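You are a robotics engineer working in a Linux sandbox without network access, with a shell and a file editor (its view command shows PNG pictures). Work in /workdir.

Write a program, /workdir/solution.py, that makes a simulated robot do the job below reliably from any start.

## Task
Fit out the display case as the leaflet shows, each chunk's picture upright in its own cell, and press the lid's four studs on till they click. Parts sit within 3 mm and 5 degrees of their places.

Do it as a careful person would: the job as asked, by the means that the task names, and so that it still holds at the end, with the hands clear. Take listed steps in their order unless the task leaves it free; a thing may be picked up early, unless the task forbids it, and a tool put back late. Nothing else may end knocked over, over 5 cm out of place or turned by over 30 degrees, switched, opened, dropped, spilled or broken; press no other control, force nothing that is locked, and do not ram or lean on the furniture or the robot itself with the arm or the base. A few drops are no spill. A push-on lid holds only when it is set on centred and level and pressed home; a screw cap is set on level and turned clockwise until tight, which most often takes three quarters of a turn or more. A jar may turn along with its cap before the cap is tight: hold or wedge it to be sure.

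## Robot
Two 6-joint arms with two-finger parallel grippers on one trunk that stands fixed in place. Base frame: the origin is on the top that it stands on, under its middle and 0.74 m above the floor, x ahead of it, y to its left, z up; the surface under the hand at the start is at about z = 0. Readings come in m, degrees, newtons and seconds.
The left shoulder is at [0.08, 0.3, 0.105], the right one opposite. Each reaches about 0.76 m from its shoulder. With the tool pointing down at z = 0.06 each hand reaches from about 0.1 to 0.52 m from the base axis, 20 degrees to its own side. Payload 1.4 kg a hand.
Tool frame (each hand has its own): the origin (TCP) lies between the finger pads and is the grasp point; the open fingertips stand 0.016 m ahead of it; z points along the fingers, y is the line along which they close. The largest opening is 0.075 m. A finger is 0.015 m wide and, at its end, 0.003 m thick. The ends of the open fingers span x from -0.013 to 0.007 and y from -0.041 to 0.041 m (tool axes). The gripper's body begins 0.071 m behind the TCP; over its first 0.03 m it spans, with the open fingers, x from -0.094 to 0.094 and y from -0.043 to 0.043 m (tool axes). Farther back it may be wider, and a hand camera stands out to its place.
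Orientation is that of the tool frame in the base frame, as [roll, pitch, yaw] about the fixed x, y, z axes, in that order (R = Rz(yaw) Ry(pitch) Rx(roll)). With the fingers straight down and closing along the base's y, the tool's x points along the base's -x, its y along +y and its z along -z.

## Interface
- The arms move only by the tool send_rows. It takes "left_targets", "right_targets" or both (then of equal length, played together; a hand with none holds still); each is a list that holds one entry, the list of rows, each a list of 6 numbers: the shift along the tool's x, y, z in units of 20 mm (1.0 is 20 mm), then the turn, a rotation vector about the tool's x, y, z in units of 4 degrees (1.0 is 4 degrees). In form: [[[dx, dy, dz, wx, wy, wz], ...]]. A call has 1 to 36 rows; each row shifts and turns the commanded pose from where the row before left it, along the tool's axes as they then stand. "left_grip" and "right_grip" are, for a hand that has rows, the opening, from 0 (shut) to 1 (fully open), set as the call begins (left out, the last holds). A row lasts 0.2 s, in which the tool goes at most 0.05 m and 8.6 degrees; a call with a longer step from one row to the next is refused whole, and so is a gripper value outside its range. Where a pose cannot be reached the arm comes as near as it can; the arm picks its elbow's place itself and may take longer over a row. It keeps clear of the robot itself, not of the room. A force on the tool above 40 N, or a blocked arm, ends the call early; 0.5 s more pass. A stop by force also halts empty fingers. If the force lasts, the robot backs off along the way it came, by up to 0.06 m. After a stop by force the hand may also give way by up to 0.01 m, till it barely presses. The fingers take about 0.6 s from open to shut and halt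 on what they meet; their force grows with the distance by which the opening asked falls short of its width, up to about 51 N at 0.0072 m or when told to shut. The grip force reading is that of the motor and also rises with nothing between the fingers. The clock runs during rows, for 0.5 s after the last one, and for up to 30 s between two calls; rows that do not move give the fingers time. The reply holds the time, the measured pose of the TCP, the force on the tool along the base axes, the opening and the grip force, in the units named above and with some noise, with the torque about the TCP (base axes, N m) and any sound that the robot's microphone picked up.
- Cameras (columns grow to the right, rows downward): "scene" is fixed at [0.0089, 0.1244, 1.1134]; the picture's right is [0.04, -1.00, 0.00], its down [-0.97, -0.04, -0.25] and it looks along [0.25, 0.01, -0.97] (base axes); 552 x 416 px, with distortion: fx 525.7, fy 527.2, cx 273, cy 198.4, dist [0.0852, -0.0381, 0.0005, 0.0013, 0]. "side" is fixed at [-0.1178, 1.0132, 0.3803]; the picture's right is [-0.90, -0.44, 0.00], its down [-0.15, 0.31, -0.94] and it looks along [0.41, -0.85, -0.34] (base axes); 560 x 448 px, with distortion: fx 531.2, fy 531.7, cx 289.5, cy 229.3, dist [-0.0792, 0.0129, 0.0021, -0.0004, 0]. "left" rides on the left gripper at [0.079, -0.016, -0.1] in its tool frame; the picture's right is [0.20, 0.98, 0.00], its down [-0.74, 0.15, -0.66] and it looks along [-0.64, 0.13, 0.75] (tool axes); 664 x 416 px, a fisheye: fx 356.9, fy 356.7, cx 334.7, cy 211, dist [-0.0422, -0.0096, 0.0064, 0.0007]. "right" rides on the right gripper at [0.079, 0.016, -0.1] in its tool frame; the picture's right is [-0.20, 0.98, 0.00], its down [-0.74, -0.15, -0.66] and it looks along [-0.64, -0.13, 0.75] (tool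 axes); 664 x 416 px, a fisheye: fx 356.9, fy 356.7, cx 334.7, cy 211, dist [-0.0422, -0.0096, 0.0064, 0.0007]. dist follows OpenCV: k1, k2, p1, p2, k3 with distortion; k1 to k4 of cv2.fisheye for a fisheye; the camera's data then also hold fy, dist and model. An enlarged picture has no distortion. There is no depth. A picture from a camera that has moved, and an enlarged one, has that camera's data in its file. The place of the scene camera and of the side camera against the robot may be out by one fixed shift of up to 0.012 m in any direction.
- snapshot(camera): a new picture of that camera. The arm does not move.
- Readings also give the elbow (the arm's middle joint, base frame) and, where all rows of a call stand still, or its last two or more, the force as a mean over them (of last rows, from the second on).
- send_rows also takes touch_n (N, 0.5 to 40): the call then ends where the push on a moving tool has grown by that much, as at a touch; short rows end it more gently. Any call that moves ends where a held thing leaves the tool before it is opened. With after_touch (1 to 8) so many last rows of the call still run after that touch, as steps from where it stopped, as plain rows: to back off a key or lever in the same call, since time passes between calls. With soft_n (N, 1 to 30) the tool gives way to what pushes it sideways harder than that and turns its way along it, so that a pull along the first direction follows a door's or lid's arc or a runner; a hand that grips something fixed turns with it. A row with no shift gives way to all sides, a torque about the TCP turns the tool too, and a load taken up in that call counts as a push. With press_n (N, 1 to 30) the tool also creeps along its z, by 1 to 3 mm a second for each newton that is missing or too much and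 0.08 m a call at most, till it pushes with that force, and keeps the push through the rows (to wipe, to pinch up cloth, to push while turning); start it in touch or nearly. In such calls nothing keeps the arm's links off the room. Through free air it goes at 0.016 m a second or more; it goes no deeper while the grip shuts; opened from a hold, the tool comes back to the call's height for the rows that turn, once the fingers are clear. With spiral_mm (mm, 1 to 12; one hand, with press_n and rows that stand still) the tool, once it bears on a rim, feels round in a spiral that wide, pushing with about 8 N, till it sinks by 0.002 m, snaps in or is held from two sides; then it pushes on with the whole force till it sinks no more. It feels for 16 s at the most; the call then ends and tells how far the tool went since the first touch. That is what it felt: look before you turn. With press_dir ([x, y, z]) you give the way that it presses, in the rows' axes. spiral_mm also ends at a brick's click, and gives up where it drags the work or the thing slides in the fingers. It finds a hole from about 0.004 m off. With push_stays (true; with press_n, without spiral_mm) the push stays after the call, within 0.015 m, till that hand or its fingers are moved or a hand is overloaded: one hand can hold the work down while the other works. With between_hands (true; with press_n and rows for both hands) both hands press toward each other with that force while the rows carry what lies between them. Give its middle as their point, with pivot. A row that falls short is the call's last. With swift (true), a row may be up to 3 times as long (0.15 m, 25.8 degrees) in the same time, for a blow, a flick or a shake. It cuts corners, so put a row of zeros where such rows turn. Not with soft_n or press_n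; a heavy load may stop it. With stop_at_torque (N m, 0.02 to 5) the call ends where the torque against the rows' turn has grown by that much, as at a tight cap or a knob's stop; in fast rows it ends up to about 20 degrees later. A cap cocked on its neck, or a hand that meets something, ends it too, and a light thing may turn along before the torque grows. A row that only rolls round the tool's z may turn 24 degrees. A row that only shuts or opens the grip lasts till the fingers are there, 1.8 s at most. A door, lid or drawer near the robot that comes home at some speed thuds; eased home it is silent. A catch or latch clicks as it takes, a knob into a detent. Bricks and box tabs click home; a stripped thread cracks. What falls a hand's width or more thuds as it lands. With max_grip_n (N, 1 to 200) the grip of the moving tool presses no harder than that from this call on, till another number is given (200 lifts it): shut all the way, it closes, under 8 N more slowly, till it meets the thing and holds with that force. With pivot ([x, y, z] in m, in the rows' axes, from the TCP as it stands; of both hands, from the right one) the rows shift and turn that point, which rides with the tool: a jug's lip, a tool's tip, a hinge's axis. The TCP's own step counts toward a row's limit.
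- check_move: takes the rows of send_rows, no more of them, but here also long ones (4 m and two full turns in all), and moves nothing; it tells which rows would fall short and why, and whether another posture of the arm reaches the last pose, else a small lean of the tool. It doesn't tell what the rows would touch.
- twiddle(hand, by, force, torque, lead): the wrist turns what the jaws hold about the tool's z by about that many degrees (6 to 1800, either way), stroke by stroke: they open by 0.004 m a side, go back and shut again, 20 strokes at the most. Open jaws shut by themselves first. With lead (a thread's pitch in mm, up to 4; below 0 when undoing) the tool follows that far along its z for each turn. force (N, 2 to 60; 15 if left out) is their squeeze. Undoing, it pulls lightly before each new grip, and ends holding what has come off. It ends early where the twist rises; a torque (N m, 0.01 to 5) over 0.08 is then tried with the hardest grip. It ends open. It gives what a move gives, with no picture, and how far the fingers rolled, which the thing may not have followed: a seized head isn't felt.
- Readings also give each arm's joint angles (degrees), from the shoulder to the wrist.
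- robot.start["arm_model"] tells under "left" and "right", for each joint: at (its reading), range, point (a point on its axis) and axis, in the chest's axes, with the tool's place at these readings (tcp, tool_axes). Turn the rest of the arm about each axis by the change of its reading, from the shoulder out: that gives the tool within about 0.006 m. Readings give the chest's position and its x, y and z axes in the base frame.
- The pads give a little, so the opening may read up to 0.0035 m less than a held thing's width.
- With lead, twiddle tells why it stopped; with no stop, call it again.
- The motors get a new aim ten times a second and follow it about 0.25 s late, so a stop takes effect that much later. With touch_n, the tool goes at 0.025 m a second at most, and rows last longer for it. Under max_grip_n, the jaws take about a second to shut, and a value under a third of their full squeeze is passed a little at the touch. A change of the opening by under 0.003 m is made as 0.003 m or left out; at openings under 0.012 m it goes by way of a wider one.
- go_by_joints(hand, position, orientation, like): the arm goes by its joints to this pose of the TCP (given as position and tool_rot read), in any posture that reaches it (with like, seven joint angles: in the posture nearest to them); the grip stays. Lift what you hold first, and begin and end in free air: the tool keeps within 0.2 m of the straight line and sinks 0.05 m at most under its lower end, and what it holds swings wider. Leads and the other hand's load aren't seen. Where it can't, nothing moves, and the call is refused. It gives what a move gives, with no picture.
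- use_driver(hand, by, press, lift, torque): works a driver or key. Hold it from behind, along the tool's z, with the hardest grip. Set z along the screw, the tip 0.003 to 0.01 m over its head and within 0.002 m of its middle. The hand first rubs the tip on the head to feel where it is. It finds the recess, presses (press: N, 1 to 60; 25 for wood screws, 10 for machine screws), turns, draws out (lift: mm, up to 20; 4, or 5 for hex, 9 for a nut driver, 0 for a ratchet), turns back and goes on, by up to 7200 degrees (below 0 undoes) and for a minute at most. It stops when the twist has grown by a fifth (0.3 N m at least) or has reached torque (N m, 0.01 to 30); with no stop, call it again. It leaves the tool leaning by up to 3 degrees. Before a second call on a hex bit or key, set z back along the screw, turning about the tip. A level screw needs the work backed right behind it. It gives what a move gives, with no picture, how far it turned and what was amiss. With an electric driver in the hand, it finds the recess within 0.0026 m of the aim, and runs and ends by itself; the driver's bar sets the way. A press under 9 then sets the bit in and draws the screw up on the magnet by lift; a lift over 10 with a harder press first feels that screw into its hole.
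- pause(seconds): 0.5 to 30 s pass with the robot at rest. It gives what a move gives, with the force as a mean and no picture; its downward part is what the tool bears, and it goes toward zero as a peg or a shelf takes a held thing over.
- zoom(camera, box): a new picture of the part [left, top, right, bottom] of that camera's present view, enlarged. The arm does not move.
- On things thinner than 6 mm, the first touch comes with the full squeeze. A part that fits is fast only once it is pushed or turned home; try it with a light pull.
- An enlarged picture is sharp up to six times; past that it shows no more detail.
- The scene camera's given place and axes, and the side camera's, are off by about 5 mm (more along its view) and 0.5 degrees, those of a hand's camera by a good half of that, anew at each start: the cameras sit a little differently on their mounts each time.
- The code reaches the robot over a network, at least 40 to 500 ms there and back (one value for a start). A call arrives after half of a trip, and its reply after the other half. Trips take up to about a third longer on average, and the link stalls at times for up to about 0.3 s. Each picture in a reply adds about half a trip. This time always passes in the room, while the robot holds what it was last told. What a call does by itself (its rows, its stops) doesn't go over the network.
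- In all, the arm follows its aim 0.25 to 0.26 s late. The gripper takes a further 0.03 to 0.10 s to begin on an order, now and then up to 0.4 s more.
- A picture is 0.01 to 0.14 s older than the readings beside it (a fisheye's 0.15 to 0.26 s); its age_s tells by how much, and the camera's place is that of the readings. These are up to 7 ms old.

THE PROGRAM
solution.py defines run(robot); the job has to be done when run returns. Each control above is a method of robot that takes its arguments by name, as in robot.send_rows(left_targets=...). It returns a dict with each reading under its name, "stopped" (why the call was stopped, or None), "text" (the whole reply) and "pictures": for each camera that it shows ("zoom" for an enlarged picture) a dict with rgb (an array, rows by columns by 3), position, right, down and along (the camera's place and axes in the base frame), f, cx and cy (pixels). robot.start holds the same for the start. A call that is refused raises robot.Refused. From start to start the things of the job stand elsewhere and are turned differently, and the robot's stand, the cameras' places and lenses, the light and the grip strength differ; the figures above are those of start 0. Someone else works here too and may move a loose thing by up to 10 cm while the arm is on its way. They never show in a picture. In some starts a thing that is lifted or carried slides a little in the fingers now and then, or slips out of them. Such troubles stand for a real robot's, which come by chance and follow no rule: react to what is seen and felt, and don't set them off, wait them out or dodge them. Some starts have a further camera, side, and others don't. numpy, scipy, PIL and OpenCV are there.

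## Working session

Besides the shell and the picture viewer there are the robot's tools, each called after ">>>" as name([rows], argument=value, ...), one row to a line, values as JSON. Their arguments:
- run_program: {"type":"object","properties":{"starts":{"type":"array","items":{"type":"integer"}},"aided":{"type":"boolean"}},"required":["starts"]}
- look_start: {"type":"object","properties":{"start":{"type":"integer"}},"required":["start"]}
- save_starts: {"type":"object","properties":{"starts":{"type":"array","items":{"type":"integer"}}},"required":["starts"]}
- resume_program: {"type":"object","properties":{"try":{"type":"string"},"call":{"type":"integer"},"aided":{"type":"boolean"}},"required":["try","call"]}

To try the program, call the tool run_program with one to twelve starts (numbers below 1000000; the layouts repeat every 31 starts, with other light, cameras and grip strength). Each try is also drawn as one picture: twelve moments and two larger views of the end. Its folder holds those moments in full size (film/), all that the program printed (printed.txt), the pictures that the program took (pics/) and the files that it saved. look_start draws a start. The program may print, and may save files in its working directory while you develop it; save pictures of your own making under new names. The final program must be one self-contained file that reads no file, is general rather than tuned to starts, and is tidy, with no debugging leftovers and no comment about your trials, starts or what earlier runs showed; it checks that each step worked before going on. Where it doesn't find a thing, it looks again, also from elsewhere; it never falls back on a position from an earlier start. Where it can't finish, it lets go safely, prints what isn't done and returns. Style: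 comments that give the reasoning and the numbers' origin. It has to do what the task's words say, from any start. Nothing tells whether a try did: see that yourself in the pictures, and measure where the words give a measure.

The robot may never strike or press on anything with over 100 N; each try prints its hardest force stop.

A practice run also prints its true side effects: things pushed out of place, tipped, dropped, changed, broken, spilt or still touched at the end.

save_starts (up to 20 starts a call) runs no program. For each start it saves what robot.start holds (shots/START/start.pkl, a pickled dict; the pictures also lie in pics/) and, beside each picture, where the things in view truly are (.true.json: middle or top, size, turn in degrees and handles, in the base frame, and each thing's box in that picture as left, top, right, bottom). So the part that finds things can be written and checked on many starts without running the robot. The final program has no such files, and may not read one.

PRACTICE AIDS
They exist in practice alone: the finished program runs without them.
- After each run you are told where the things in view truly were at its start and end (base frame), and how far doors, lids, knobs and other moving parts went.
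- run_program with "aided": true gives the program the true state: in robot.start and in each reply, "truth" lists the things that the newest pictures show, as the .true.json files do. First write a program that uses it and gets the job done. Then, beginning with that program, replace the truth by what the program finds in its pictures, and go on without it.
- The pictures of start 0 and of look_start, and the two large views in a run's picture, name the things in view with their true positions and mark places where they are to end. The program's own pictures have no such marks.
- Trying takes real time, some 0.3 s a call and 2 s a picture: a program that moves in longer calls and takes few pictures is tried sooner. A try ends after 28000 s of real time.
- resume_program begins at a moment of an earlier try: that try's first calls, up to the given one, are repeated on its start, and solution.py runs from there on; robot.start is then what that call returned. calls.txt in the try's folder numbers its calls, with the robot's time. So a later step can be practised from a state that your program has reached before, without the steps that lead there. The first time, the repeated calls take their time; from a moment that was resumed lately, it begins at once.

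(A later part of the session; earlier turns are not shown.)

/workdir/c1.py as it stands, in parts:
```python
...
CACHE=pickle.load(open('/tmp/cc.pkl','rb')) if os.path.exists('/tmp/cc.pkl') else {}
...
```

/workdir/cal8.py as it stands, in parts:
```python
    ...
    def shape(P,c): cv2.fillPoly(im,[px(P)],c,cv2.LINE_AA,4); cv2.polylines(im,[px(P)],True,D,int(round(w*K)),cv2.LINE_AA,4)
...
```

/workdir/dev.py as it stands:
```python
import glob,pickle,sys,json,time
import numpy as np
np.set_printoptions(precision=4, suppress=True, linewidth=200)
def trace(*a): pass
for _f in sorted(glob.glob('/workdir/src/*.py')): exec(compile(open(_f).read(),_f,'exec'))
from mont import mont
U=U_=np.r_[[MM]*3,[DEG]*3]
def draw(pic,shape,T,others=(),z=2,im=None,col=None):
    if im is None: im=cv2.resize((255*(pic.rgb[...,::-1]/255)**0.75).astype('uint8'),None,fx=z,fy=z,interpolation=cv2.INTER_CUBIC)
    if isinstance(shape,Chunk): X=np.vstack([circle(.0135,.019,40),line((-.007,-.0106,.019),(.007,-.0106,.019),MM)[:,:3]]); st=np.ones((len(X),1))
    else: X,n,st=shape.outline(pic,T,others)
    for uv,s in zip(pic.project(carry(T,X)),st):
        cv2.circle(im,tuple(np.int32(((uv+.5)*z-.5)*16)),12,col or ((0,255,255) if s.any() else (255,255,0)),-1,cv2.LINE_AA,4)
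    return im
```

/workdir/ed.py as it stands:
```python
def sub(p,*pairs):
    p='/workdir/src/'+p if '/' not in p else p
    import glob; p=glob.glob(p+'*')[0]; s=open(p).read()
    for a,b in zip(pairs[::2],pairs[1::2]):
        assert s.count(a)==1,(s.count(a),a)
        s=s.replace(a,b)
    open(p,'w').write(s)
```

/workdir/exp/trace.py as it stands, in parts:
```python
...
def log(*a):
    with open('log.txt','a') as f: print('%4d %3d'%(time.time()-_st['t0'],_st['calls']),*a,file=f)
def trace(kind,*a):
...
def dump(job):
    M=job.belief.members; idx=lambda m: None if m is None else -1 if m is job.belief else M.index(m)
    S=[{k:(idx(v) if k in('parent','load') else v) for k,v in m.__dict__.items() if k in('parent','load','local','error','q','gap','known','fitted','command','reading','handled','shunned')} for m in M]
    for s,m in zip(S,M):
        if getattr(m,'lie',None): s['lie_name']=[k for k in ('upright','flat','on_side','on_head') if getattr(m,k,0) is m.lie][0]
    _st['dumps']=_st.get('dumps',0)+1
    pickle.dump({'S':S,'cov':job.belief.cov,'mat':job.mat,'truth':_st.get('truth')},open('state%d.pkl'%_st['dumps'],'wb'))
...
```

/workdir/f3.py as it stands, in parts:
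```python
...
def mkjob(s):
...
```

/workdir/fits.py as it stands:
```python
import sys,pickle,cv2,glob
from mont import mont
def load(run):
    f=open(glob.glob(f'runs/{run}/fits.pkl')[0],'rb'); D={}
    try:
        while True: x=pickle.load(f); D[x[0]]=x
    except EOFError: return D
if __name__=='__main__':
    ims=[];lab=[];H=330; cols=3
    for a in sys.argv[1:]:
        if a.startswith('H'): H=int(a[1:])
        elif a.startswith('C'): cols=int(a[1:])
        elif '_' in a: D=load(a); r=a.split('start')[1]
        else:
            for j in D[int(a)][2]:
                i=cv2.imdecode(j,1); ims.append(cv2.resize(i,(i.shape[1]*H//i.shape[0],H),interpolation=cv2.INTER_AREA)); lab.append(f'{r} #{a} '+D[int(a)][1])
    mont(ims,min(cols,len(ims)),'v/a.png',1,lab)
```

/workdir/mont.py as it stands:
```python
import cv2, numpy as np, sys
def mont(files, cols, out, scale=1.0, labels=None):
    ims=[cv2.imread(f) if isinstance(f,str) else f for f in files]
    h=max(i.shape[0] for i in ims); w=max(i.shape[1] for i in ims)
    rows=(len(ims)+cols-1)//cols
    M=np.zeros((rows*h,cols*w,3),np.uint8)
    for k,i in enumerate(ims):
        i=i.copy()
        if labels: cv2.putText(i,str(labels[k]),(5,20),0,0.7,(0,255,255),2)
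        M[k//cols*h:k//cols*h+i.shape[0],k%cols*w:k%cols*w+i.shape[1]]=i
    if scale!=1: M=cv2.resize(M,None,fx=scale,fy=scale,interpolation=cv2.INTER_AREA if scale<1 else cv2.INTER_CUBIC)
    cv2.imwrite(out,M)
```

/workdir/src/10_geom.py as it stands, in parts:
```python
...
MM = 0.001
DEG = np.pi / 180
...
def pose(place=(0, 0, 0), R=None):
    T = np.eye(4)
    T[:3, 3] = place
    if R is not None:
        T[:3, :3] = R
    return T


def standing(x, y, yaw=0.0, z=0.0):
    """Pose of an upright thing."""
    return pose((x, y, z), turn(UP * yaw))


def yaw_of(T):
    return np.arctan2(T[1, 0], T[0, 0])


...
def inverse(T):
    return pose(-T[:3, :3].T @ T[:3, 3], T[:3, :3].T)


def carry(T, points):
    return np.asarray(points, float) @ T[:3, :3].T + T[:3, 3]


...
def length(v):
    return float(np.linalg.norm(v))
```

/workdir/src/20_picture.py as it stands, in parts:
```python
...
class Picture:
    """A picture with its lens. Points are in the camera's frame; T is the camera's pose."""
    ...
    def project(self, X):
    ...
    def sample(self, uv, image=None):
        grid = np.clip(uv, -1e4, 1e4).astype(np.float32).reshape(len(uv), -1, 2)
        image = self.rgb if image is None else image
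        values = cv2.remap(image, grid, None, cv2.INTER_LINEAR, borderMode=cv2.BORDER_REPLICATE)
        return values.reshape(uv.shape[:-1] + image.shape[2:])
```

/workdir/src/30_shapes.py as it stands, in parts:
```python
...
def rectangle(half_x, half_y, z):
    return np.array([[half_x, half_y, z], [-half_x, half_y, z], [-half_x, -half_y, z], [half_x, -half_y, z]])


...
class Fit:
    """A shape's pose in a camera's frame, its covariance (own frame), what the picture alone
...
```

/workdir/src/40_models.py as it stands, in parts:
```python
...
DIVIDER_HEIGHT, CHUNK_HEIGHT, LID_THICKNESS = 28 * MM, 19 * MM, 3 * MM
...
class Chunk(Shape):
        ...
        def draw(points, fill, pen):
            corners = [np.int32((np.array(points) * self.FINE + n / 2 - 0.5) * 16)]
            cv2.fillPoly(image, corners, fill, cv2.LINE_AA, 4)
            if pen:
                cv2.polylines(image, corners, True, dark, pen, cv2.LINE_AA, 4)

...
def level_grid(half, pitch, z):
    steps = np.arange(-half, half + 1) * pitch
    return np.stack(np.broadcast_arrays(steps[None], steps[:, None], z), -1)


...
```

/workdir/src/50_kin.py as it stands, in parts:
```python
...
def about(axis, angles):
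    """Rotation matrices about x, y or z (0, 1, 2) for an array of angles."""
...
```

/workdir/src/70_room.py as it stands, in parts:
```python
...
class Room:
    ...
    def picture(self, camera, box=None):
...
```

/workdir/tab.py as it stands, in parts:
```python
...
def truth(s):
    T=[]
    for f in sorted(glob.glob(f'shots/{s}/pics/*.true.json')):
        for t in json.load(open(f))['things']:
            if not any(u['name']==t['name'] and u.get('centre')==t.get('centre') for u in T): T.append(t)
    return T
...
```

```bash
cd /workdir && grep -n "yellow" runs/028_start15/log.txt | cut -c1-200 | head -30
```

```text
10: 141  22   fit#8 yellow chunk scene 1 share 0.59 n 2285 d [ 0.31 -0.19  0.67  0.09 -0.02  0.88] sd [0.38 0.12 1.   0.29 0.27 0.69]
308: 702 183 plan yellow chunk at [ 0.35 -0.36  0.  ] taking 0.87 direct inf right tilt 5 [ 0.22 -0.1 ]
311: 709 186   fit#122 yellow chunk right 1 share 0.68 n 2285 d [-2.29  3.62 -2.79  0.46 -0.6   0.19] sd [0.31 0.42 0.85 0.79 0.87 0.54]
313: 711 188   fit#123 yellow chunk right 1 share 0.65 n 2285 d [-0.3  -1.86 -0.36  0.17 -0.51  0.04] sd [0.27 0.48 0.63 0.73 0.74 0.45]
314: 711 188   fit#124 yellow chunk right 1 share 0.62 n 2285 d [ 0.61 -1.86 -0.66 -0.13 -0.59 32.13] sd [0.52 0.5  0.85 0.99 0.89 0.51]
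320: 724 193   fit#125 yellow chunk right 1 share 0.62 n 2285 d [-1.41 -0.55 -0.36  0.98 -2.61 -1.09] sd [0.36 0.58 0.58 0.88 0.94 0.52]
321: 724 193   fit#126 yellow chunk right 1 share 0.62 n 2285 d [-1.37 -0.22 -0.09  1.43 -2.59 -1.14] sd [0.36 0.63 0.6  0.94 0.94 0.52]
322: 724 193 in hand yellow chunk [ -3.82  -1.32  19.33 122.79 125.66   3.5 ]
327: 736 197 plan yellow chunk at [ 0.22 -0.1   0.  ] taking 0.71 direct 1.06 left tilt 10 None
330: 745 200   fit#127 yellow chunk left 1 share 0.77 n 2285 d [-0.46  5.96  0.48  0.37  0.05 -0.35] sd [0.15 0.6  0.87 0.29 0.32 0.68]
332: 748 202   fit#128 yellow chunk left 1 share 0.77 n 2285 d [-1.39  1.72  0.94  0.28  0.09 -0.01] sd [0.16 0.64 0.68 0.29 0.31 0.5 ]
340: 763 208   fit#130 yellow chunk left 1 share 0.66 n 2285 d [-3.15  1.26  0.59 -0.45  0.67  0.29] sd [0.29 0.93 0.67 0.76 0.79 0.68]
341: 763 208 in hand yellow chunk [  -1.37    3.28   21.47  120.76 -121.5   -10.09]
344: 768 210   fit#132 yellow chunk left 1 share 0.56 n 2285 d [-0.04  0.38 -0.34 -0.41  0.24  0.03] sd [0.28 0.96 0.7  0.82 0.74 0.65]
345: 768 210   fit#133 yellow chunk left 1 share 0.56 n 2285 d [-0.06  0.76 -0.65 -0.4   0.12  0.03] sd [0.28 1.08 0.77 0.93 0.76 0.65]
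346: 768 210 in hand yellow chunk [  -1.56    3.31   21.7   120.62 -121.4   -10.16]
350: 776 213   fit#135 yellow chunk left 1 share 0.55 n 2285 d [-0.06  0.51 -0.44 -0.28  0.24  0.03] sd [0.26 0.93 0.68 0.81 0.69 0.58]
351: 776 213   fit#136 yellow chunk left 1 share 0.55 n 2285 d [-0.05  0.89 -0.74 -0.24  0.05  0.04] sd [0.26 1.06 0.75 0.94 0.72 0.58]
352: 776 213 in hand yellow chunk [  -1.69    3.33   21.85  120.53 -121.35  -10.18]
356: 782 215   fit#138 yellow chunk left 1 share 0.59 n 2285 d [-0.07  0.32 -0.22 -0.06  0.25  0.04] sd [0.24 0.87 0.64 0.78 0.65 0.52]
357: 782 215   fit#139 yellow chunk left 1 share 0.59 n 2285 d [-0.07  0.65 -0.47  0.05  0.14  0.04] sd [0.24 0.99 0.71 0.9  0.68 0.52]
358: 782 215 in hand yellow chunk [  -1.81    3.37   21.91  120.47 -121.34  -10.09]
362: 787 217   fit#141 yellow chunk left 1 share 0.58 n 2285 d [ 0.   -0.17 -0.2  -0.22  0.25  0.04] sd [0.22 0.63 0.45 0.76 0.62 0.49]
363: 787 217   fit#142 yellow chunk left 1 share 0.58 n 2285 d [-0.03  0.47 -0.7  -0.11  0.1   0.03] sd [0.22 0.96 0.68 0.9  0.65 0.49]
364: 787 217 in hand yellow chunk [  -1.49    3.33   21.52  120.36 -121.26  -10.15]
369: 794 220   fit#144 yellow chunk left 1 share 0.75 n 2285 d [ 1.8  -1.58 -2.3  -0.43  0.09 -1.59] sd [0.14 0.51 0.75 0.27 0.28 0.69]
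370: 794 220 LEFT yellow chunk [ 0.7 -2.9 -0.   0.   0.  -1. ] max 3.2 TRUE [ 3.  -1.  10.5] yaw -51 tilt 0
371: 794 220 SETBACK#3 the yellow chunk does not sit in its place @ install place check_seated
372: 794 220 plan yellow chunk at [0.38 0.23 0.01] taking 0.54 direct 0.81 left tilt 0 None
376: 798 223   fit#146 yellow chunk left 1 share 0.73 n 2285 d [ 0.33  0.29 -1.8  -0.19  0.07 -0.43] sd [0.14 0.38 0.78 0.26 0.28 0.63]
```

```bash
cd /workdir && export OMP_NUM_THREADS=1 && cat > c2.py <<'E'
from c1 import *
# dataset of rectified patches
D=[]
for run in sorted(os.listdir('runs')):
    if run[:3] not in('027','028'): continue
    if run not in CACHE: CACHE[run]=[(x[0],x[1],x[3],x[5],x[7],x[8]) for x in F.load(run).values() if 'chunk' in x[1]]
    files=sorted([x for x in glob.glob(f'runs/{run}/pics/*.json') if '/000_' not in x and 'true' not in x],key=lambda x:int(x.split('/')[-1].split('_')[0]))
    for colour in ('yellow','green','purple','pink','black'):
        S={x[2][0]:x for x in CACHE[run] if x[1].startswith(colour) and x[2][0]>=0 and x[5]>.45}
        for x in list(S.values())[:(12 if colour=='yellow' else 4)]:
            if x[2][0]>=len(files): continue
            f=files[x[2][0]]; d=json.load(open(f)); d['rgb']=cv2.imread(f[:-4]+'png')[...,::-1]; p=Picture(d)
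            G=level_grid(80,.25*MM,CHUNK_HEIGHT)
            D.append(dict(run=run,n=x[0],colour=colour,T=x[3],share=x[5],f=p.focal[0],patch=p.sample(p.project(carry(x[3],G))).astype(np.float16)))
pickle.dump(D,open('/tmp/patches.pkl','wb')); pickle.dump(CACHE,open('/tmp/cc.pkl','wb')); print(len(D))
E
time python c2.py; python - <<'E'
import pickle,cv2,numpy as np
D=pickle.load(open('/tmp/patches.pkl','rb'))
Y=[d for d in D if d['colour']=='yellow' and d['run'] in('028_start15','028_start0','027_start21','028_start22')]
ims=[np.clip(d['patch'].astype(np.float32)[::-1,:,::-1]*1.2,0,255).astype('uint8') for d in Y]
ims=[cv2.resize(i,(120,120)) for i in ims]
while len(ims)%12: ims.append(0*ims[0])
cv2.imwrite('/workdir/v/a.png',np.vstack([np.hstack(ims[i:i+12]) for i in range(0,len(ims),12)]))
E
```

```text
596
real	0m12.711s
user	0m11.624s
sys	0m0.698s
```

View /workdir/v/a.png

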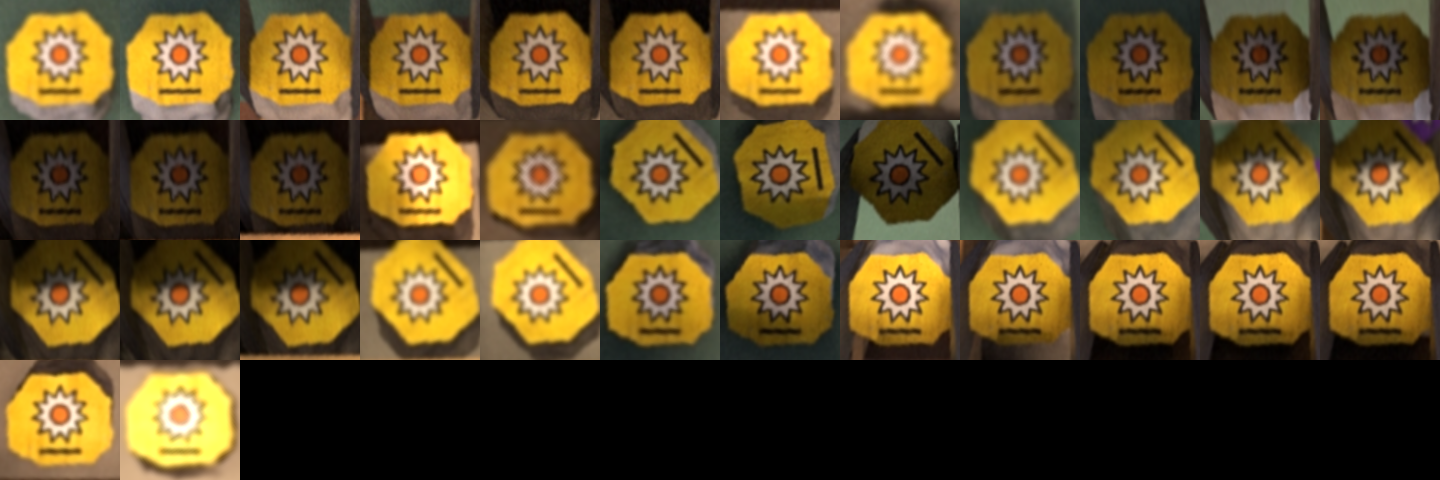

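```bash
cd /workdir && export OMP_NUM_THREADS=1 && cat > c3.py <<'E'
from dev import *
D=pickle.load(open('/tmp/patches.pkl','rb'))
turns=np.arange(-180,180,3)*DEG
def ridge(patch,colour,fl=2.0,off=(0,0)):
    L=np.log(patch.astype(np.float32)+10).mean(2)
    X=np.array([[[x,-12.4+s*fl,0] for x in np.arange(-5.5,6)] for s in (-1,0,1)])
    P=X@about(2,-turns)[:,None]+[off[0],1.8+off[1],0]
    at=np.float32(P[...,:2]/.25+80)
    v=cv2.remap(L,at.reshape(len(turns),-1,2),None,cv2.INTER_LINEAR).reshape(P.shape[:-1])
    sg=1 if colour in('yellow','pink','orange') else -1
    return np.median((sg*(v[:,::2]-v[:,1:2])).min(1),1)
for colour in ('yellow','green','purple','pink','black'):
  for fl in (1.6,2.0):
   for off in (0,0),(0,.5):
    R=np.array([ridge(d['patch'],colour,fl,off) for d in D if d['colour']==colour and not (d['run']=='028_start15' and colour=='yellow')])
    near=np.abs(turns)<10*DEG; far=np.abs(turns)>20*DEG
    a,b=R[:,near].max(1),R[:,far].max(1)
    print(colour,fl,off,len(R),'true',np.percentile(a,[0,2,10,50]).round(2),'false',np.percentile(b,[50,90,98,100]).round(2),'n wrong',(b>a).sum())
for d in D:
    r=ridge(d['patch'],d['colour'])
    if abs(turns[r.argmax()])>10*DEG: print(d['run'],d['n'],d['colour'],'%.2f'%d['share'],'%.2f'%length(d['T'][:3,3]),turns[r.argmax()]/DEG,r.max(),r[60])
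E
python c3.py
```

```text
yellow 1.6 (0, 0) 212 true [0.01 0.37 0.5  0.74] false [0.02 0.03 0.06 0.97] n wrong 1
yellow 1.6 (0, 0.5) 212 true [0.01 0.19 0.3  0.43] false [0.02 0.04 0.08 0.24] n wrong 1
yellow 2.0 (0, 0) 212 true [0.03 0.43 0.55 0.75] false [0.03 0.06 0.12 0.95] n wrong 1
yellow 2.0 (0, 0.5) 212 true [0.02 0.3  0.38 0.54] false [0.03 0.05 0.1  0.47] n wrong 1
green 1.6 (0, 0) 92 true [0.33 0.41 0.48 0.65] false [0.01 0.03 0.05 0.07] n wrong 0
green 1.6 (0, 0.5) 92 true [0.17 0.19 0.24 0.38] false [0.02 0.03 0.04 0.08] n wrong 0
green 2.0 (0, 0) 92 true [0.34 0.55 0.59 0.73] false [0.02 0.05 0.06 0.07] n wrong 0
green 2.0 (0, 0.5) 92 true [0.29 0.37 0.42 0.56] false [0.02 0.05 0.08 0.1 ] n wrong 0
purple 1.6 (0, 0) 92 true [0.31 0.34 0.4  0.56] false [0.04 0.06 0.07 0.08] n wrong 0
purple 1.6 (0, 0.5) 92 true [-0.12 -0.06  0.2   0.32] false [0.02 0.04 0.07 0.09] n wrong 4
purple 2.0 (0, 0) 92 true [0.44 0.45 0.52 0.64] false [0.06 0.08 0.1  0.11] n wrong 0
purple 2.0 (0, 0.5) 92 true [0.11 0.13 0.37 0.48] false [0.05 0.09 0.11 0.14] n wrong 1
pink 1.6 (0, 0) 96 true [0.24 0.32 0.44 0.73] false [0.   0.02 0.05 0.05] n wrong 0
pink 1.6 (0, 0.5) 96 true [0.15 0.21 0.26 0.4 ] false [0.   0.02 0.04 0.06] n wrong 0
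pink 2.0 (0, 0) 96 true [0.29 0.36 0.51 0.77] false [0.02 0.05 0.08 0.11] n wrong 0
pink 2.0 (0, 0.5) 96 true [0.25 0.28 0.35 0.52] false [0.01 0.03 0.05 0.1 ] n wrong 0
black 1.6 (0, 0) 92 true [0.5  0.63 0.7  0.9 ] false [0.01 0.03 0.05 0.06] n wrong 0
black 1.6 (0, 0.5) 92 true [0.2  0.29 0.37 0.6 ] false [0.01 0.04 0.06 0.08] n wrong 0
black 2.0 (0, 0) 92 true [0.66 0.83 0.88 1.05] false [0.02 0.06 0.1  0.12] n wrong 0
black 2.0 (0, 0.5) 92 true [0.4  0.56 0.63 0.85] false [0.02 0.06 0.11 0.16] n wrong 0
028_start13 127 yellow 0.57 0.16 29.999999999999996 0.94892776 0.011224747
028_start15 122 yellow 0.68 0.22 132.0 0.8634186 0.0033278465
028_start15 124 yellow 0.62 0.17 102.0 0.828261 -0.014142871
028_start15 126 yellow 0.62 0.14 129.0 0.59672976 0.022217155
028_start15 127 yellow 0.77 0.22 129.0 0.43827057 0.0026590824
028_start15 128 yellow 0.77 0.17 132.0 0.4933653 -0.0069031715
028_start15 130 yellow 0.66 0.15 129.0 0.07344401 0.001652956
028_start15 133 yellow 0.56 0.15 129.0 0.12500739 0.002035141
028_start15 136 yellow 0.55 0.15 129.0 0.06494522 -0.0040438175
028_start15 139 yellow 0.59 0.15 132.0 0.07720506 -0.007133484
028_start15 142 yellow 0.58 0.15 129.0 0.15190578 -0.0044050217
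028_start15 144 yellow 0.75 0.21 132.0 0.5854459 0.01590848
028_start15 146 yellow 0.73 0.22 129.0 0.6003556 0.020282984
```

```bash
cd /workdir && export OMP_NUM_THREADS=1 && cat > /tmp/p.py <<'E'
from ed import sub
sub('40','''        draw(rectangle(7, 0.7, 0)[:, :2] - [0, 10.6], dark if colour in ("yellow", "pink", "orange") else white, 0)
''','''        self.dark_bar = colour in ("yellow", "pink", "orange")
        draw(rectangle(7, 0.7, 0)[:, :2] + [0, BAR_Y], dark if self.dark_bar else white, 0)
''',
'''def ring(n, radii):
    angles, r = np.arange(n) * 2 * np.pi / n, np.resize(radii, n)
    return np.c_[r * np.sin(angles), 1.8 + r * np.cos(angles)]
''','''SYMBOL_Y, BAR_Y = 1.8, -10.6        # mm; a chunk's picture is a symbol with a bar under it


def ring(n, radii):
    angles, r = np.arange(n) * 2 * np.pi / n, np.resize(radii, n)
    return np.c_[r * np.sin(angles), SYMBOL_Y + r * np.cos(angles)]
''',
'draw([end, (0, 1.8)], dark, 11)','draw([end, (0, SYMBOL_Y)], dark, 11)',
'''        return T @ standing(*view[row + half, column + half, :2], turns[k]), scores.max()
''','''        return self.turned_to_bar(picture, T @ standing(*view[row + half, column + half, :2], turns[k])), scores.max()

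    def turned_to_bar(self, picture, T):
        """Most symbols look alike at several turns, so the bar has the last word: a line that stands out to both sides."""
        turns, middle = np.arange(-180, 180, 3) * DEG, np.array([0, SYMBOL_Y * MM, CHUNK_HEIGHT])
        across = np.array([[(x, y, 0) for x in np.arange(-5.5, 6)] for y in BAR_Y - SYMBOL_Y + np.arange(-4, 5) * 0.7]) * MM
        light = np.log(picture.sample(picture.project(carry(T, across @ about(2, -turns)[:, None] + middle))) + 10).mean(3)
        light *= 1 if self.dark_bar else -1
        contrast = np.median(np.minimum(light[:, :3], light[:, 6:]) - light[:, 3:6], 2).max(1)
        best = turns[contrast.argmax()]
        trace("bar", self.colour, best / DEG, contrast.max(), contrast[np.abs(turns) < 12 * DEG].max())
        if abs(best) < 12 * DEG or contrast.max() < 0.2:        # chips and shadows give up to 0.16
            return T
        return T @ pose(middle, about(2, best)) @ pose(-middle)
''',
'''        there = carry(T, X)
        shows =''','''        if abs(yaw_of(inverse(guess) @ T)) > (steps + 1) * 6 * DEG:
            return Fit(guess, cov)
        there = carry(T, X)
        shows =''')
E
PYTHONPATH=. python /tmp/p.py; cat f3.py; cat t3.py
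```

```text
from f1 import *
import dev,os
class R: pass
FL=[]
def tr(kind,*a):
    if kind=='fit': FL.append('%s %.2f'%(a[0].name[:3],a[4].share))
    elif kind=='nameplate': FL.append('NP %.2f'%a[2])
def mkjob(s):
    dev.trace=tr
    f=sorted(glob.glob(f'runs/*_start{s}/over.pkl')); r=R()
    if f:
        d=pickle.load(open(f[-1],'rb')); m=Picture.__new__(Picture); m.__dict__=d['mos']; m.rgb=m.rgb.astype('float32')
    else:
        d=pickle.load(open(f'runs/010_start{s}/log.pkl','rb')); m=load(s); m.camera='scene'; m.shows_arms=False
    r.start=d['start']; job=Job(r)
    for a,q in zip(job.arms,d['q']): a.q=q
    job.mat=mat_bounds(m); job.m=m
    miss=[t.name for t in job.things if t not in job.dividers and not job.find(t,m)]; job.read_nameplate(m)
    return job,miss
def one(s):
    t0=time.time(); FL.clear(); job,miss=mkjob(s); T=truth(s%31) if s<31 else job.robot.start['truth']
    E=np.array([(t.T[:2,3]-x['centre'][:2])/MM for t in job.chunks+[job.case,job.lid] if t.known for x in T if x['name'].split()[0 if 'chunk' in t.name else -1]==t.name.split()[0]])
    return f'{s} {time.time()-t0:.0f}s miss {miss} err {E.mean(0).round()} +-{np.abs(E-E.mean(0)).max():.0f} '+' '.join(f for f in FL if float(f.split()[1])<2)
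if __name__=='__main__':
    from multiprocessing import Pool
    cv2.setNumThreads(1)
    for l in Pool(2).imap(one,map(int,sys.argv[1:])): print(l)
from f3 import *
def one(s):
    job,miss=mkjob(s); out=[f'== {s} miss {miss}']; L=[]
    dev.trace=lambda k,*a: L.append(' '.join(map(str,a))) if k=='plan' else None
    for part in job.parts:
        if part in job.dividers: part.known=True; job.regroup()
        if not part.known: continue
        try:
            p=job.plan(part)
            if p is None: out.append(f'  NONE {part.name} {part.T[:2,3]}')
            elif float(L[-1].split('taking ')[1].split()[0])>4 or (p[3] is not None and part in job.dividers+[job.lid]): out.append('  '+L[-1])
        except Setback as e: out.append(f'  SETBACK {e}')
        part.reset(part.site,part.seat,np.eye(6)*1e-8)
        if part in job.dividers: part.known=False; job.regroup()
    return '\n'.join(out)
if __name__=='__main__':
    from multiprocessing import Pool
    cv2.setNumThreads(1); np.set_printoptions(precision=3,suppress=True)
    for l in Pool(2).imap(one,map(int,sys.argv[1:])): print(l,flush=True)
```

```bash
cd /workdir && export OMP_NUM_THREADS=1 && cat > c4.py <<'E'
from f3 import *
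def one(s):
    t0=time.time(); job,miss=mkjob(s); T=truth(s%31); out=[]; B=[]
    dev.trace=lambda k,*a: B.append(a) if k=='bar' else None
    for t in job.chunks:
        x=[x for x in T if x['name'].split()[0]==t.name.split()[0]]
        if t.known and x:
            t.shape.turned_to_bar(job.m,inverse(job.cameras['scene'].T)@t.T)
            out.append('%s %3.0f %.2f'%(t.name[:3],(yaw_of(t.T)/DEG-x[0]['yaw']+180)%360-180,B[-1][3]))
    return f'{s} {time.time()-t0:.0f}s {miss} '+' '.join(out)
if __name__=='__main__':
    from multiprocessing import Pool
    cv2.setNumThreads(1)
    for l in Pool(2).imap(one,map(int,sys.argv[1:])): print(l,flush=True)
E
python c4.py $(seq 0 30)
```

```text
0 22s [] red   0 0.58 yel   0 0.56 blu  -1 0.45 pin   0 0.53 gre   0 0.69 bla  -1 0.89 ora  -0 0.50 pur  -0 0.58
1 24s [] red  -0 0.44 yel  -0 0.38 blu  -1 0.37 pin  -0 0.41 gre  -0 0.44 bla  -1 0.82 ora  -0 0.41 pur  -1 0.53
2 23s ['stud 2', 'stud 3', 'stud 4'] red   2 0.45 yel   1 0.31 blu  -1 0.32 pin   0 0.38 gre   1 0.40 bla  -1 0.68 ora  -1 0.23 pur   1 0.29
3 23s [] red   1 0.44 yel  -0 0.46 blu  -1 0.42 pin  -0 0.44 gre   0 0.51 bla   0 0.58 ora   0 0.39 pur   0 0.38
4 22s ['red chunk', 'yellow chunk', 'blue chunk', 'pink chunk', 'green chunk', 'black chunk', 'orange chunk', 'purple chunk', 'lid'] 
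5 24s ['red chunk'] yel  -0 0.61 blu  -0 0.57 pin  -0 0.56 gre   0 0.66 bla  -1 0.92 ora  -1 0.60 pur   0 0.51
6 21s [] red   1 0.53 yel   1 0.48 blu   1 0.35 pin  -0 0.48 gre   1 0.44 bla   1 0.82 ora   0 0.47 pur   1 0.57
7 22s [] red   0 0.33 yel  -0 0.36 blu   0 0.31 pin   0 0.27 gre  -1 0.31 bla  -1 0.47 ora   0 0.30 pur  -1 0.39
8 21s [] red  -0 0.71 yel  -0 0.66 blu  -1 0.66 pin  -1 0.59 gre   0 0.72 bla   0 0.87 ora  -1 0.62 pur  -0 0.57
9 22s [] red   1 0.42 yel   1 0.55 blu   0 0.41 pin   0 0.36 gre   1 0.50 bla   0 0.76 ora   0 0.42 pur   0 0.41
10 23s [] red   1 0.51 yel  -0 0.55 blu  -0 0.33 pin  -0 0.49 gre   0 0.45 bla  -0 0.75 ora   0 0.36 pur  -0 0.42
11 23s [] red   1 0.32 yel   0 0.30 blu   0 0.33 pin   0 0.30 gre   1 0.35 bla   0 0.53 ora   0 0.26 pur   0 0.27
12 22s [] red   0 0.47 yel  -0 0.48 blu  -1 0.36 pin  -1 0.38 gre   1 0.18 bla  -1 0.26 ora  -1 0.34 pur   1 0.38
13 22s [] red   2 0.65 yel   1 0.55 blu   0 0.43 pin   0 0.46 gre   1 0.60 bla   0 0.78 ora   1 0.50 pur   0 0.56
14 23s ['stud 4'] red  -0 0.59 yel   1 0.46 blu  -0 0.42 pin  -0 0.41 gre   0 0.44 bla   0 0.55 ora   0 0.35 pur   1 0.44
15 23s [] red   1 0.71 yel -132 0.03 blu  -0 0.63 pin  -0 0.58 gre   1 0.76 bla  -0 1.04 ora   1 0.51 pur  -0 0.54
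16 22s [] red   2 0.40 yel   0 0.64 blu   0 0.40 pin  -0 0.60 gre   1 0.51 bla  -1 0.74 ora   1 0.17 pur   0 0.45
17 23s [] red   1 0.47 yel   1 0.40 blu  -0 0.36 pin   1 0.35 gre   1 0.45 bla  -0 0.77 ora  -0 0.50 pur   1 0.37
18 23s [] red   1 0.62 yel  -0 0.63 blu   0 0.59 pin  -0 0.50 gre   0 0.64 bla  -1 0.98 ora   0 0.50 pur  -0 0.52
19 23s ['rack', 'red chunk', 'yellow chunk', 'blue chunk', 'pink chunk', 'green chunk', 'black chunk', 'orange chunk'] pur -145 0.02
20 23s [] yel  -1 0.48 blu  -1 0.46 pin  -1 0.44 gre   0 0.52 bla   0 0.80 ora  -1 0.40 pur   0 0.44
21 23s [] red   1 0.68 yel   1 0.57 blu   0 0.49 pin   0 0.55 gre  -0 0.47 bla   0 0.78 ora  -0 0.54 pur   0 0.51
22 24s [] red   0 0.59 yel  -0 0.55 blu  -0 0.50 pin  -0 0.51 gre   1 0.30 bla   1 0.58 ora  -0 0.48 pur  -0 0.28
23 26s ['stud 4'] red   1 0.47 yel   1 0.51 blu   0 0.39 pin  -0 0.44 gre   0 0.26 bla   0 0.79 ora   0 0.42 pur  -0 0.40
24 23s ['black chunk', 'orange chunk'] red   1 0.29 yel   1 0.45 blu  -0 0.42 pin   0 0.59 gre   1 0.59 pur  -0 0.43
25 24s [] red  -0 0.73 yel  -0 0.67 blu  -1 0.63 pin  -1 0.70 gre  -0 0.62 bla   1 0.87 ora  -0 0.65 pur  -0 0.60
26 23s [] red   0 0.62 yel  -0 0.60 blu  -1 0.56 pin  -0 0.66 gre   1 0.66 bla   0 0.97 ora  -0 0.57 pur   0 0.65
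27 24s [] red   1 0.41 yel   0 0.30 blu  -0 0.44 pin  -1 0.24 gre   0 0.43 bla  -0 0.45 ora  -1 0.34 pur  -0 0.36
28 23s [] red  -0 0.32 yel  -1 0.27 blu  -1 0.30 pin  -1 0.20 gre  -1 0.35 bla   0 0.44 ora  -2 0.25 pur  -1 0.23
29 22s ['stud 4'] red   1 0.46 yel  -0 0.47 blu   0 0.51 pin   1 0.31 gre   1 0.54 bla  -0 0.86 ora  -0 0.31 pur  -0 0.37
30 22s [] red  -1 0.58 yel  -1 0.50 blu   0 0.65 pin  -0 0.40 gre   0 0.52 bla  -0 0.97 ora  -0 0.59 pur  -1 0.39
```

```bash
cd /workdir && export OMP_NUM_THREADS=1 && cat > c5.py <<'E'
from f3 import *
ims=[]
for s,k in (15,1),(19,7):
    job,miss=mkjob(s); t=job.chunks[k]; dev.trace=lambda k,*a: print(k,a) if k=='bar' else None
    G=inverse(job.cameras['scene'].T)@t.T
    t.shape.turned_to_bar(job.m,G)
    ims.append(np.clip(job.m.sample(job.m.project(carry(G,level_grid(120,.25*MM,CHUNK_HEIGHT))))[::-1,:,::-1],0,255).astype('uint8'))
cv2.imwrite('v/a.png',np.hstack(ims))
E
python c5.py
```

```text
bar ('yellow', np.float64(123.0), np.float32(0.07907498), np.float32(0.027990699))
bar ('purple', np.float64(29.999999999999996), np.float32(0.1059041), np.float32(0.015352488))
```

View /workdir/v/a.png

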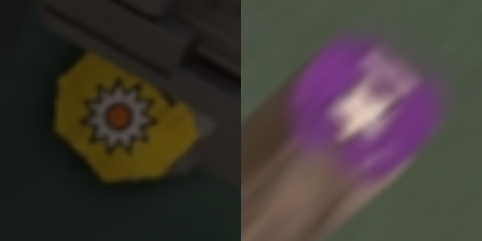

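```bash
cd /workdir && cat t4.py; grep -n "SETBACK\|refused\|plan green\|dragged" runs/028_start2/log.txt | cut -c1-170 | head -24; echo; grep -n "SETBACK\|plan stud\|dragged\|LEFT stud" runs/028_start6/log.txt | cut -c1-170 | head -40
```

```text
from f3 import *
import os
def getjob(s):
    job,miss=mkjob(s); return job
def why(job,part,grips=None,n=10):
    lie=part.lie; grips=lie.grips if grips is None else grips
    for arm in job.arms:
        T=part.T@grips; rise=job.rise_of(part); O=over(T,rise)
        s1,s2=arm.strain(T),arm.strain(O); able=np.flatnonzero(np.isfinite(s1))
        if not len(able): continue
        gap=lie.width[1]+MM
        c1=job.clearance(arm,joints_for(arm.side,T[able]),gap,without=[part],beside=[]); c2=job.clearance(arm,joints_for(arm.side,O[able],1.0),gap,without=[part],beside=[])
        for i in np.argsort(-c1)[:n]:
            g=able[i]; q=joints_for(arm.side,T[g])
            b=hand_balls(arm.side,gap); P=carry(T[g],b[:,:3]); L,th=limb_balls(arm.side,q)
            each=[(sh.clearance(pl,P)-b[:,3]-sh.berth) for sh,pl in job.solids([part])]; j=np.argmin([e.min() for e in each])
            own=(np.linalg.norm(P[:,None]-L[None,:4],axis=2)-th[:4]-b[:,3:]).min()
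            print(arm.side,'tilt %.0f'%(np.arctan2(-T[g][2,0],-T[g][2,2])/DEG),(q/DEG).round(),'strain %.1f %.1f'%(s1[g],s2[g]),'clr %.1f %.1f'%(c1[i]/MM,c2[i]/MM),'solid',j,'%.1f'%(each[j].min()/MM),(b[each[j].argmin()]/MM).round(),'own %.0f'%(own/MM))
if __name__=='__main__':
  for s,name,xy in (18,'stud',None),(28,'stud',None),(6,'stud',(.007,.364)),(2,'green',(.125,-.353)):
    job=getjob(s); print('==',s,[p.T[:2,3] for p in job.studs],job.leaflet.T[:2,3],yaw_of(job.leaflet.T)/DEG)
    if name=='stud':
        part=job.studs[2 if s==18 else 3]
        for p in job.chunks+[job.lid]: p.known=False
    else: part=job.chunks[4]
    if xy: part.rest_at(standing(*xy,84*DEG),MM,DEG)
    why(job,part,n=7)
213: 548 127 SETBACK#1 the red chunk was not where it had been @ install place fetch take sight_part sight
360: 752 211 plan green chunk at [ 0.14 -0.35  0.  ] taking 2.61 direct inf right tilt 20 [ 0.22 -0.31]
361: 753 211 refused right [-64.04 -10.45 145.99  61.89  -9.98  28.92]
362: 753 211 plan green chunk at [ 0.14 -0.35  0.  ] taking 9.23 direct inf right tilt 20 [ 0.22 -0.35]
363: 754 211 refused right [-64.04 -10.45 145.99  61.89  -9.98  28.92]
364: 754 211 plan green chunk at [ 0.14 -0.35  0.  ] taking 10.32 direct inf right tilt 30 [ 0.22 -0.35]
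365: 755 211 refused right [-67.86   1.31 142.27  63.72 -12.95  23.48]
366: 755 211 plan green chunk at [ 0.14 -0.35  0.  ] taking 16.62 direct inf right tilt 20 [ 0.22 -0.35]
367: 756 211 refused right [-64.04 -10.45 145.99  61.89  -9.98  28.92]
368: 757 211 plan green chunk at [ 0.14 -0.35  0.  ] taking 17.67 direct inf right tilt 30 [ 0.22 -0.35]
369: 757 211 refused right [-67.86   1.31 142.27  63.72 -12.95  23.48]
370: 758 211 plan green chunk at [ 0.14 -0.35  0.  ] taking 24.01 direct inf right tilt 20 [ 0.22 -0.35]
371: 758 211 refused right [-64.04 -10.45 145.99  61.89  -9.98  28.92]
372: 760 211 plan green chunk at [ 0.14 -0.35  0.  ] taking 25.02 direct inf right tilt 30 [ 0.29 -0.42]
373: 761 211 refused right [-67.86   1.31 142.27  63.72 -12.95  23.48]
374: 761 211 plan green chunk at [ 0.14 -0.35  0.  ] taking 31.41 direct inf right tilt 20 [ 0.22 -0.35]
375: 761 211 refused right [-64.04 -10.45 145.99  61.89  -9.98  28.92]
376: 763 211 plan green chunk at [ 0.14 -0.35  0.  ] taking 32.37 direct inf right tilt 30 [ 0.22 -0.31]
377: 764 211 refused right [-67.86   1.31 142.27  63.72 -12.95  23.48]
378: 764 211 plan green chunk at [ 0.14 -0.35  0.  ] taking 38.80 direct inf right tilt 20 [ 0.22 -0.35]
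379: 765 211 refused right [-64.04 -10.45 145.99  61.89  -9.98  28.92]
380: 766 211 plan green chunk at [ 0.14 -0.35  0.  ] taking 39.72 direct inf right tilt 30 [ 0.22 -0.31]
381: 767 211 refused right [-67.86   1.31 142.27  63.72 -12.95  23.48]
382: 768 211 plan green chunk at [ 0.14 -0.35  0.  ] taking 46.19 direct inf right tilt 20 [ 0.22 -0.35]

252: 705 149 SETBACK#1 the yellow chunk was not where it had been @ install place fetch take sight_part sight expect
516:1195 312 SETBACK#2 no clear way for the left arm @ install place fetch put_down travel route
517:1195 312 SETBACK#3 the purple chunk cannot be fitted as it is held @ install place bring
676:1588 392 plan stud 1 at [ 0.39  0.5  -0.  ] taking 0.00 direct 0.00 left tilt 0 None
727:1699 424 LEFT stud 1 [-0.2 -0.1  1.  -1.1 -0.5  0.1] max 1.2 TRUE [-0.8  1.2  9.5] yaw -75 tilt 0
728:1699 424 plan stud 2 at [ 0.3   0.49 -0.  ] taking 0.00 direct 0.00 left tilt 0 None
810:1997 475 SETBACK#4 the stud 2 did not go over its pin @ install place click_on
895:2284 525 LEFT stud 2 [-12.4  -4.5   5.5  -3.1  -2.6  -0.6] max 12.0 TRUE [-247.8 -114.9  -30.5] yaw -79 tilt 0
896:2284 525 SETBACK#5 the stud 2 does not sit in its place @ install place check_seated
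897:2284 525 plan stud 2 at [0.26 0.33 0.04] taking 0.00 direct 0.00 left tilt 4 None
```

```bash
cd /workdir && sed -n 729,790p runs/028_start6/log.txt | cut -c1-230
```

```text
1703 425   send l 16 {'left_grip': 0.43} [307.5 494.9 104.9] F [1.36, 1.04, 0.3] gap 0.0316 
1704 426   fit#261 stud 2 left 1 share 0.83 n 55 d [ 1.39  0.21 -0.9  -0.08 -0.   -4.76] sd [0.23 0.43 1.09 0.29 0.3  7.73]
1706 427   send l 8 {} [306.5 493.6  43.6] F [0.26, 0.3, 0.4] gap 0.0316 
1707 428   fit#262 stud 2 left 1 share 0.88 n 60 d [ 1.2  -1.56 -2.81 -0.34  0.27 -1.68] sd [0.22 0.4  0.73 0.29 0.29 5.53]
1708 429   fit#263 stud 2 left 1 share 1.00 n 93 d [ 0.58 -0.46 -0.18  0.02  0.15 -2.75] sd [0.12 0.21 0.38 0.24 0.23 2.72]
1710 430   send l 6 {} [308.2 492.1  21.6] F [-0.19, 0.12, 0.8] gap 0.0316 
1711 431   send l 4 {} [307.1 493.4  20.3] F [-1.0, -0.85, 0.23] gap 0.0316 
1711 431 at grasp [ 0.43 -0.12  0.45  0.17 -0.02 -0.25]
1713 432   send l 5 {'left_grip': 0.0} [307.  493.6  19.6] F [-0.76, -0.72, -0.02] gap 0.015 
1718 433   send l 11 {} [307.5 494.7 104.4] F [0.41, 0.26, -1.13] gap 0.015 
1723 434   send l 8 {} [273.7 323.  106.4] F [0.97, -0.06, 0.28] gap 0.015 
1724 435   fit#264 case left 1 share 0.93 n 287 d [-0.51  0.84  0.1   0.16  0.    0.13] sd [0.27 0.48 0.49 0.23 0.18 0.16]
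1726 436   fit#265 pin left 1 share 0.81 n 37 d [-0.07  0.15  0.64  0.    0.12 -0.04] sd [0.58 0.23 1.14 0.36 0.3  0.37]
1726 436   fit#266 stud 2 left 1 share 0.86 n 41 d [ 0.26 -0.2  -1.65  1.05  0.5  -0.41] sd [0.22 0.29 0.47 0.36 0.44 3.06]
1726 436 in hand stud 2 [  -0.45    0.09   19.12 -108.88 -142.79    0.56]
1730 437   send l 5 {} [271.8 326.8  88. ] F [0.06, -0.4, 0.34] gap 0.015 
1732 438   fit#267 case left 1 share 0.88 n 213 d [-0.37  0.74 -0.05  0.04 -0.07  0.19] sd [0.28 0.56 0.55 0.24 0.18 0.16]
1734 439   fit#268 pin left 1 share 0.75 n 39 d [ 0.31  0.01  0.03 -0.03  0.08 -0.05] sd [0.64 0.22 1.07 0.34 0.3  0.37]
1734 439   fit#269 stud 2 left 1 share 0.91 n 42 d [ 0.21 -0.46 -0.64  0.65  0.32 -0.06] sd [0.19 0.28 0.45 0.37 0.39 2.77]
1734 439 in hand stud 2 [  -0.63    0.1    19.34 -108.75 -142.62    0.76]
1740 440   send l 15 {} [273.6 326.8  71.9] F [0.6, -0.2, -0.3] gap 0.015 
1742 441   fit#270 case left 1 share 0.88 n 161 d [-0.12  0.23 -0.14  0.01 -0.03  0.03] sd [0.25 0.53 0.53 0.21 0.19 0.17]
1744 442   fit#271 pin left 1 share 0.00 n 0 d [0. 0. 0. 0. 0. 0.] sd [1.8  1.89 1.37 0.45 0.33 0.39]
1744 442   fit#272 stud 2 left 1 share 0.97 n 43 d [ 0.14 -0.3  -0.49  0.62  0.31  0.2 ] sd [0.19 0.28 0.44 0.36 0.38 2.59]
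1744 442 in hand stud 2 [  -0.72    0.11   19.53 -108.61 -142.44    0.97]
1744 442 line up [-0.1   0.29 12.56  0.04  0.2   0.04] 0.2813554833463712
1747 443   send l 4 {} [273.3 326.4  70.4] F [0.47, 0.02, 0.43] gap 0.015 
1751 444   send l 7 {'press_n': 3} [273.1 326.7  66.5] F [0.27, 0.04, 2.51] gap 0.015 
1751 444 touch [-0.37  0.03  7.18  0.12  0.    0.06]
1802 445   send l 7 {'press_n': 8, 'spiral_mm': 3} [272.5 324.7  66. ] F [-0.78, -1.03, 8.53] gap 0.015  the left tool went since the first touch: [-0.0001, -0.0003, 0.0001]
1809 446   send l 7 {'press_n': 1.5} [271.9 322.5  65.8] F [0.23, 1.25, 1.91] gap 0.015 
1809 446 sought [ 0.71 -3.4   6.41  1.43  0.13  0.05]
1813 447   send l 4 {} [269.  320.9  74.8] F [-0.08, -0.02, -0.8] gap 0.015 
1815 448   send l 4 {} [273.7 326.   88.4] F [-0.79, -0.43, -0.81] gap 0.015 
1817 449   fit#273 case left 1 share 0.92 n 232 d [-0.6   0.63  0.1   0.01 -0.06  0.15] sd [0.27 0.5  0.5  0.22 0.19 0.16]
1819 450   fit#274 pin left 1 share 0.71 n 35 d [ 0.41  0.    0.36 -0.05  0.05 -0.05] sd [0.64 0.24 1.07 0.34 0.3  0.38]
1819 450   fit#275 stud 2 left 1 share 0.93 n 44 d [ 0.22 -0.48 -0.68  0.21  0.17  0.14] sd [0.17 0.27 0.42 0.36 0.37 2.4 ]
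1819 450 in hand stud 2 [  -0.87    0.13   19.74 -108.57 -142.38    1.02]
1826 451   send l 15 {} [273.2 326.   71.3] F [0.6, 0.5, 0.2] gap 0.015 
1827 452   fit#276 case left 1 share 0.87 n 160 d [ 0.49 -0.18  0.05  0.02 -0.04 -0.11] sd [0.24 0.52 0.52 0.21 0.19 0.17]
1829 453   fit#277 pin left 1 share 0.00 n 0 d [0. 0. 0. 0. 0. 0.] sd [1.76 1.89 1.36 0.44 0.33 0.38]
1829 453   fit#278 stud 2 left 1 share 0.92 n 42 d [ 0.07 -0.1  -0.07  0.16  0.14  0.28] sd [0.18 0.28 0.43 0.36 0.37 2.29]
1829 453 in hand stud 2 [  -0.92    0.15   19.73 -108.53 -142.33    1.07]
1829 453 line up [ 0.09 -0.77 11.74 -0.2  -0.08 -0.03] 0.6093638799286537
1835 454   send l 14 {} [273.3 327.2  72.9] F [1.3, -0.5, -0.5] gap 0.015 
1836 455   fit#279 case left 1 share 0.87 n 161 d [-0.48  0.29 -0.25  0.03 -0.    0.12] sd [0.24 0.52 0.52 0.21 0.19 0.17]
1838 456   fit#280 pin left 1 share 0.00 n 0 d [0. 0. 0. 0. 0. 0.] sd [1.8  1.9  1.34 0.44 0.33 0.38]
1838 456   fit#281 stud 2 left 1 share 0.95 n 42 d [ 0.05 -0.07 -0.1   0.09  0.09  0.31] sd [0.18 0.28 0.43 0.36 0.37 2.18]
1838 456 in hand stud 2 [  -0.94    0.16   19.75 -108.51 -142.3     1.1 ]
1838 456 line up [-0.24  0.09 13.31 -0.01 -0.01  0.09] 0.24616244378794147
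1841 457   send l 4 {} [272.9 326.2  70. ] F [0.12, 0.05, 0.67] gap 0.015 
1846 458   send l 7 {'press_n': 3} [273.4 326.8  66.4] F [0.13, -0.36, 3.09] gap 0.015 
1846 458 touch [ 0.07 -0.08  6.84  0.   -0.02  0.11]
1897 459   send l 7 {'press_n': 8, 'spiral_mm': 3} [272.6 327.2  65.9] F [-0.78, -1.14, 8.58] gap 0.015  the left tool went since the first touch: [-0.0001, 0.0001, 0.0]
1904 460   send l 7 {'press_n': 1.5} [270.4 327.1  66.2] F [-0.55, -0.61, 2.77] gap 0.015 
1904 460 sought [-2.53 -1.3   6.58  0.6  -0.43 -0.28]
1908 461   send l 4 {} [268.  327.3  76.1] F [-0.09, -0.22, -1.02] gap 0.015 
1910 462   send l 4 {} [273.2 327.2  87.7] F [-1.16, 0.0, -0.52] gap 0.015 
1912 463   fit#282 case left 1 share 0.93 n 224 d [-0.23  0.45  0.04  0.06 -0.07  0.06] sd [0.27 0.51 0.51 0.22 0.18 0.16]
1914 464   fit#283 pin left 1 share 0.75 n 38 d [ 0.71 -0.05 -0.   -0.06  0.05 -0.08] sd [0.64 0.23 1.05 0.33 0.31 0.38]
1914 464   fit#284 stud 2 left 1 share 0.97 n 45 d [ 0.16 -0.31 -0.47 -0.04  0.05  0.05] sd [0.17 0.26 0.41 0.35 0.36 2.06]
1914 464 in hand stud 2 [  -1.02    0.18   19.88 -108.52 -142.31    1.09]
```

```bash
cd /workdir && python fits.py 028_start6 267 268 272 H400 C3; grep -n "touch \|sought\|LEFT stud\|snap\|click" runs/028_start6/log.txt | sed -n 1,40p | cut -c1-150; ls runs/028_start6
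```

```text
719:1677 419 touch [ 1.24 -0.37  3.69 -0.44 -0.09  0.1 ]
720:1677 419 sought [ 1.24 -0.37  3.69 -0.44 -0.09  0.1 ]
721:1685 420   send l 7 {'press_n': 20} [327.4  49.2  59.9] F [-2.22, -0.53, 17.62] gap 0.0146  heard: snap
727:1699 424 LEFT stud 1 [-0.2 -0.1  1.  -1.1 -0.5  0.1] max 1.2 TRUE [-0.8  1.2  9.5] yaw -75 tilt 0
757:1751 444 touch [-0.37  0.03  7.18  0.12  0.    0.06]
760:1809 446 sought [ 0.71 -3.4   6.41  1.43  0.13  0.05]
781:1846 458 touch [ 0.07 -0.08  6.84  0.   -0.02  0.11]
784:1904 460 sought [-2.53 -1.3   6.58  0.6  -0.43 -0.28]
805:1938 472 touch [-0.64  0.14  6.36  0.02  0.1   0.02]
808:1994 474 sought [-1.5  -0.24  6.34  1.14 -0.52 -0.46]
810:1997 475 SETBACK#4 the stud 2 did not go over its pin @ install place click_on
836:2035 490 touch [-0.76 -0.43  5.96  0.01 -0.08 -0.16]
839:2089 492 sought [-3.02 -2.19  6.19  0.84 -0.16 -0.27]
860:2121 504 touch [-0.54 -0.93  5.71  0.    0.06 -0.1 ]
863:2172 506 sought [-3.66 -1.37  5.99  0.84 -0.46  0.06]
884:2205 518 touch [-0.07  0.05  6.28 -0.07 -0.18 -0.14]
887:2261 520 sought [-1.03 -0.33  5.77  1.04 -0.8  -0.75]
895:2284 525 LEFT stud 2 [-12.4  -4.5   5.5  -3.1  -2.6  -0.6] max 12.0 TRUE [-247.8 -114.9  -30.5] yaw -79 tilt 0
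956:2415 554 touch [-0.78  0.62 13.86  0.16  0.07  0.02]
959:2464 556 sought [ 0.54 -2.58 13.93  0.35 -0.27  0.39]
990:2524 571 touch [-0.88 -0.19 14.09  0.14  0.2   0.19]
993:2575 573 sought [-0.73 -1.69 13.76  1.05  0.21 -0.39]
1038:2674 594 touch [-0.96  0.24 13.96  0.29  0.35  0.05]
1055:    self.click_on(arm, seat)
1057:  File "solution.py", line 2391, in click_on
calls.txt
film
film.png
fits.pkl
log.txt
meas.pkl
over.pkl
pics
printed.txt
solution.py
state1.pkl
state2.pkl
state3.pkl
state4.pkl
state5.pkl
```

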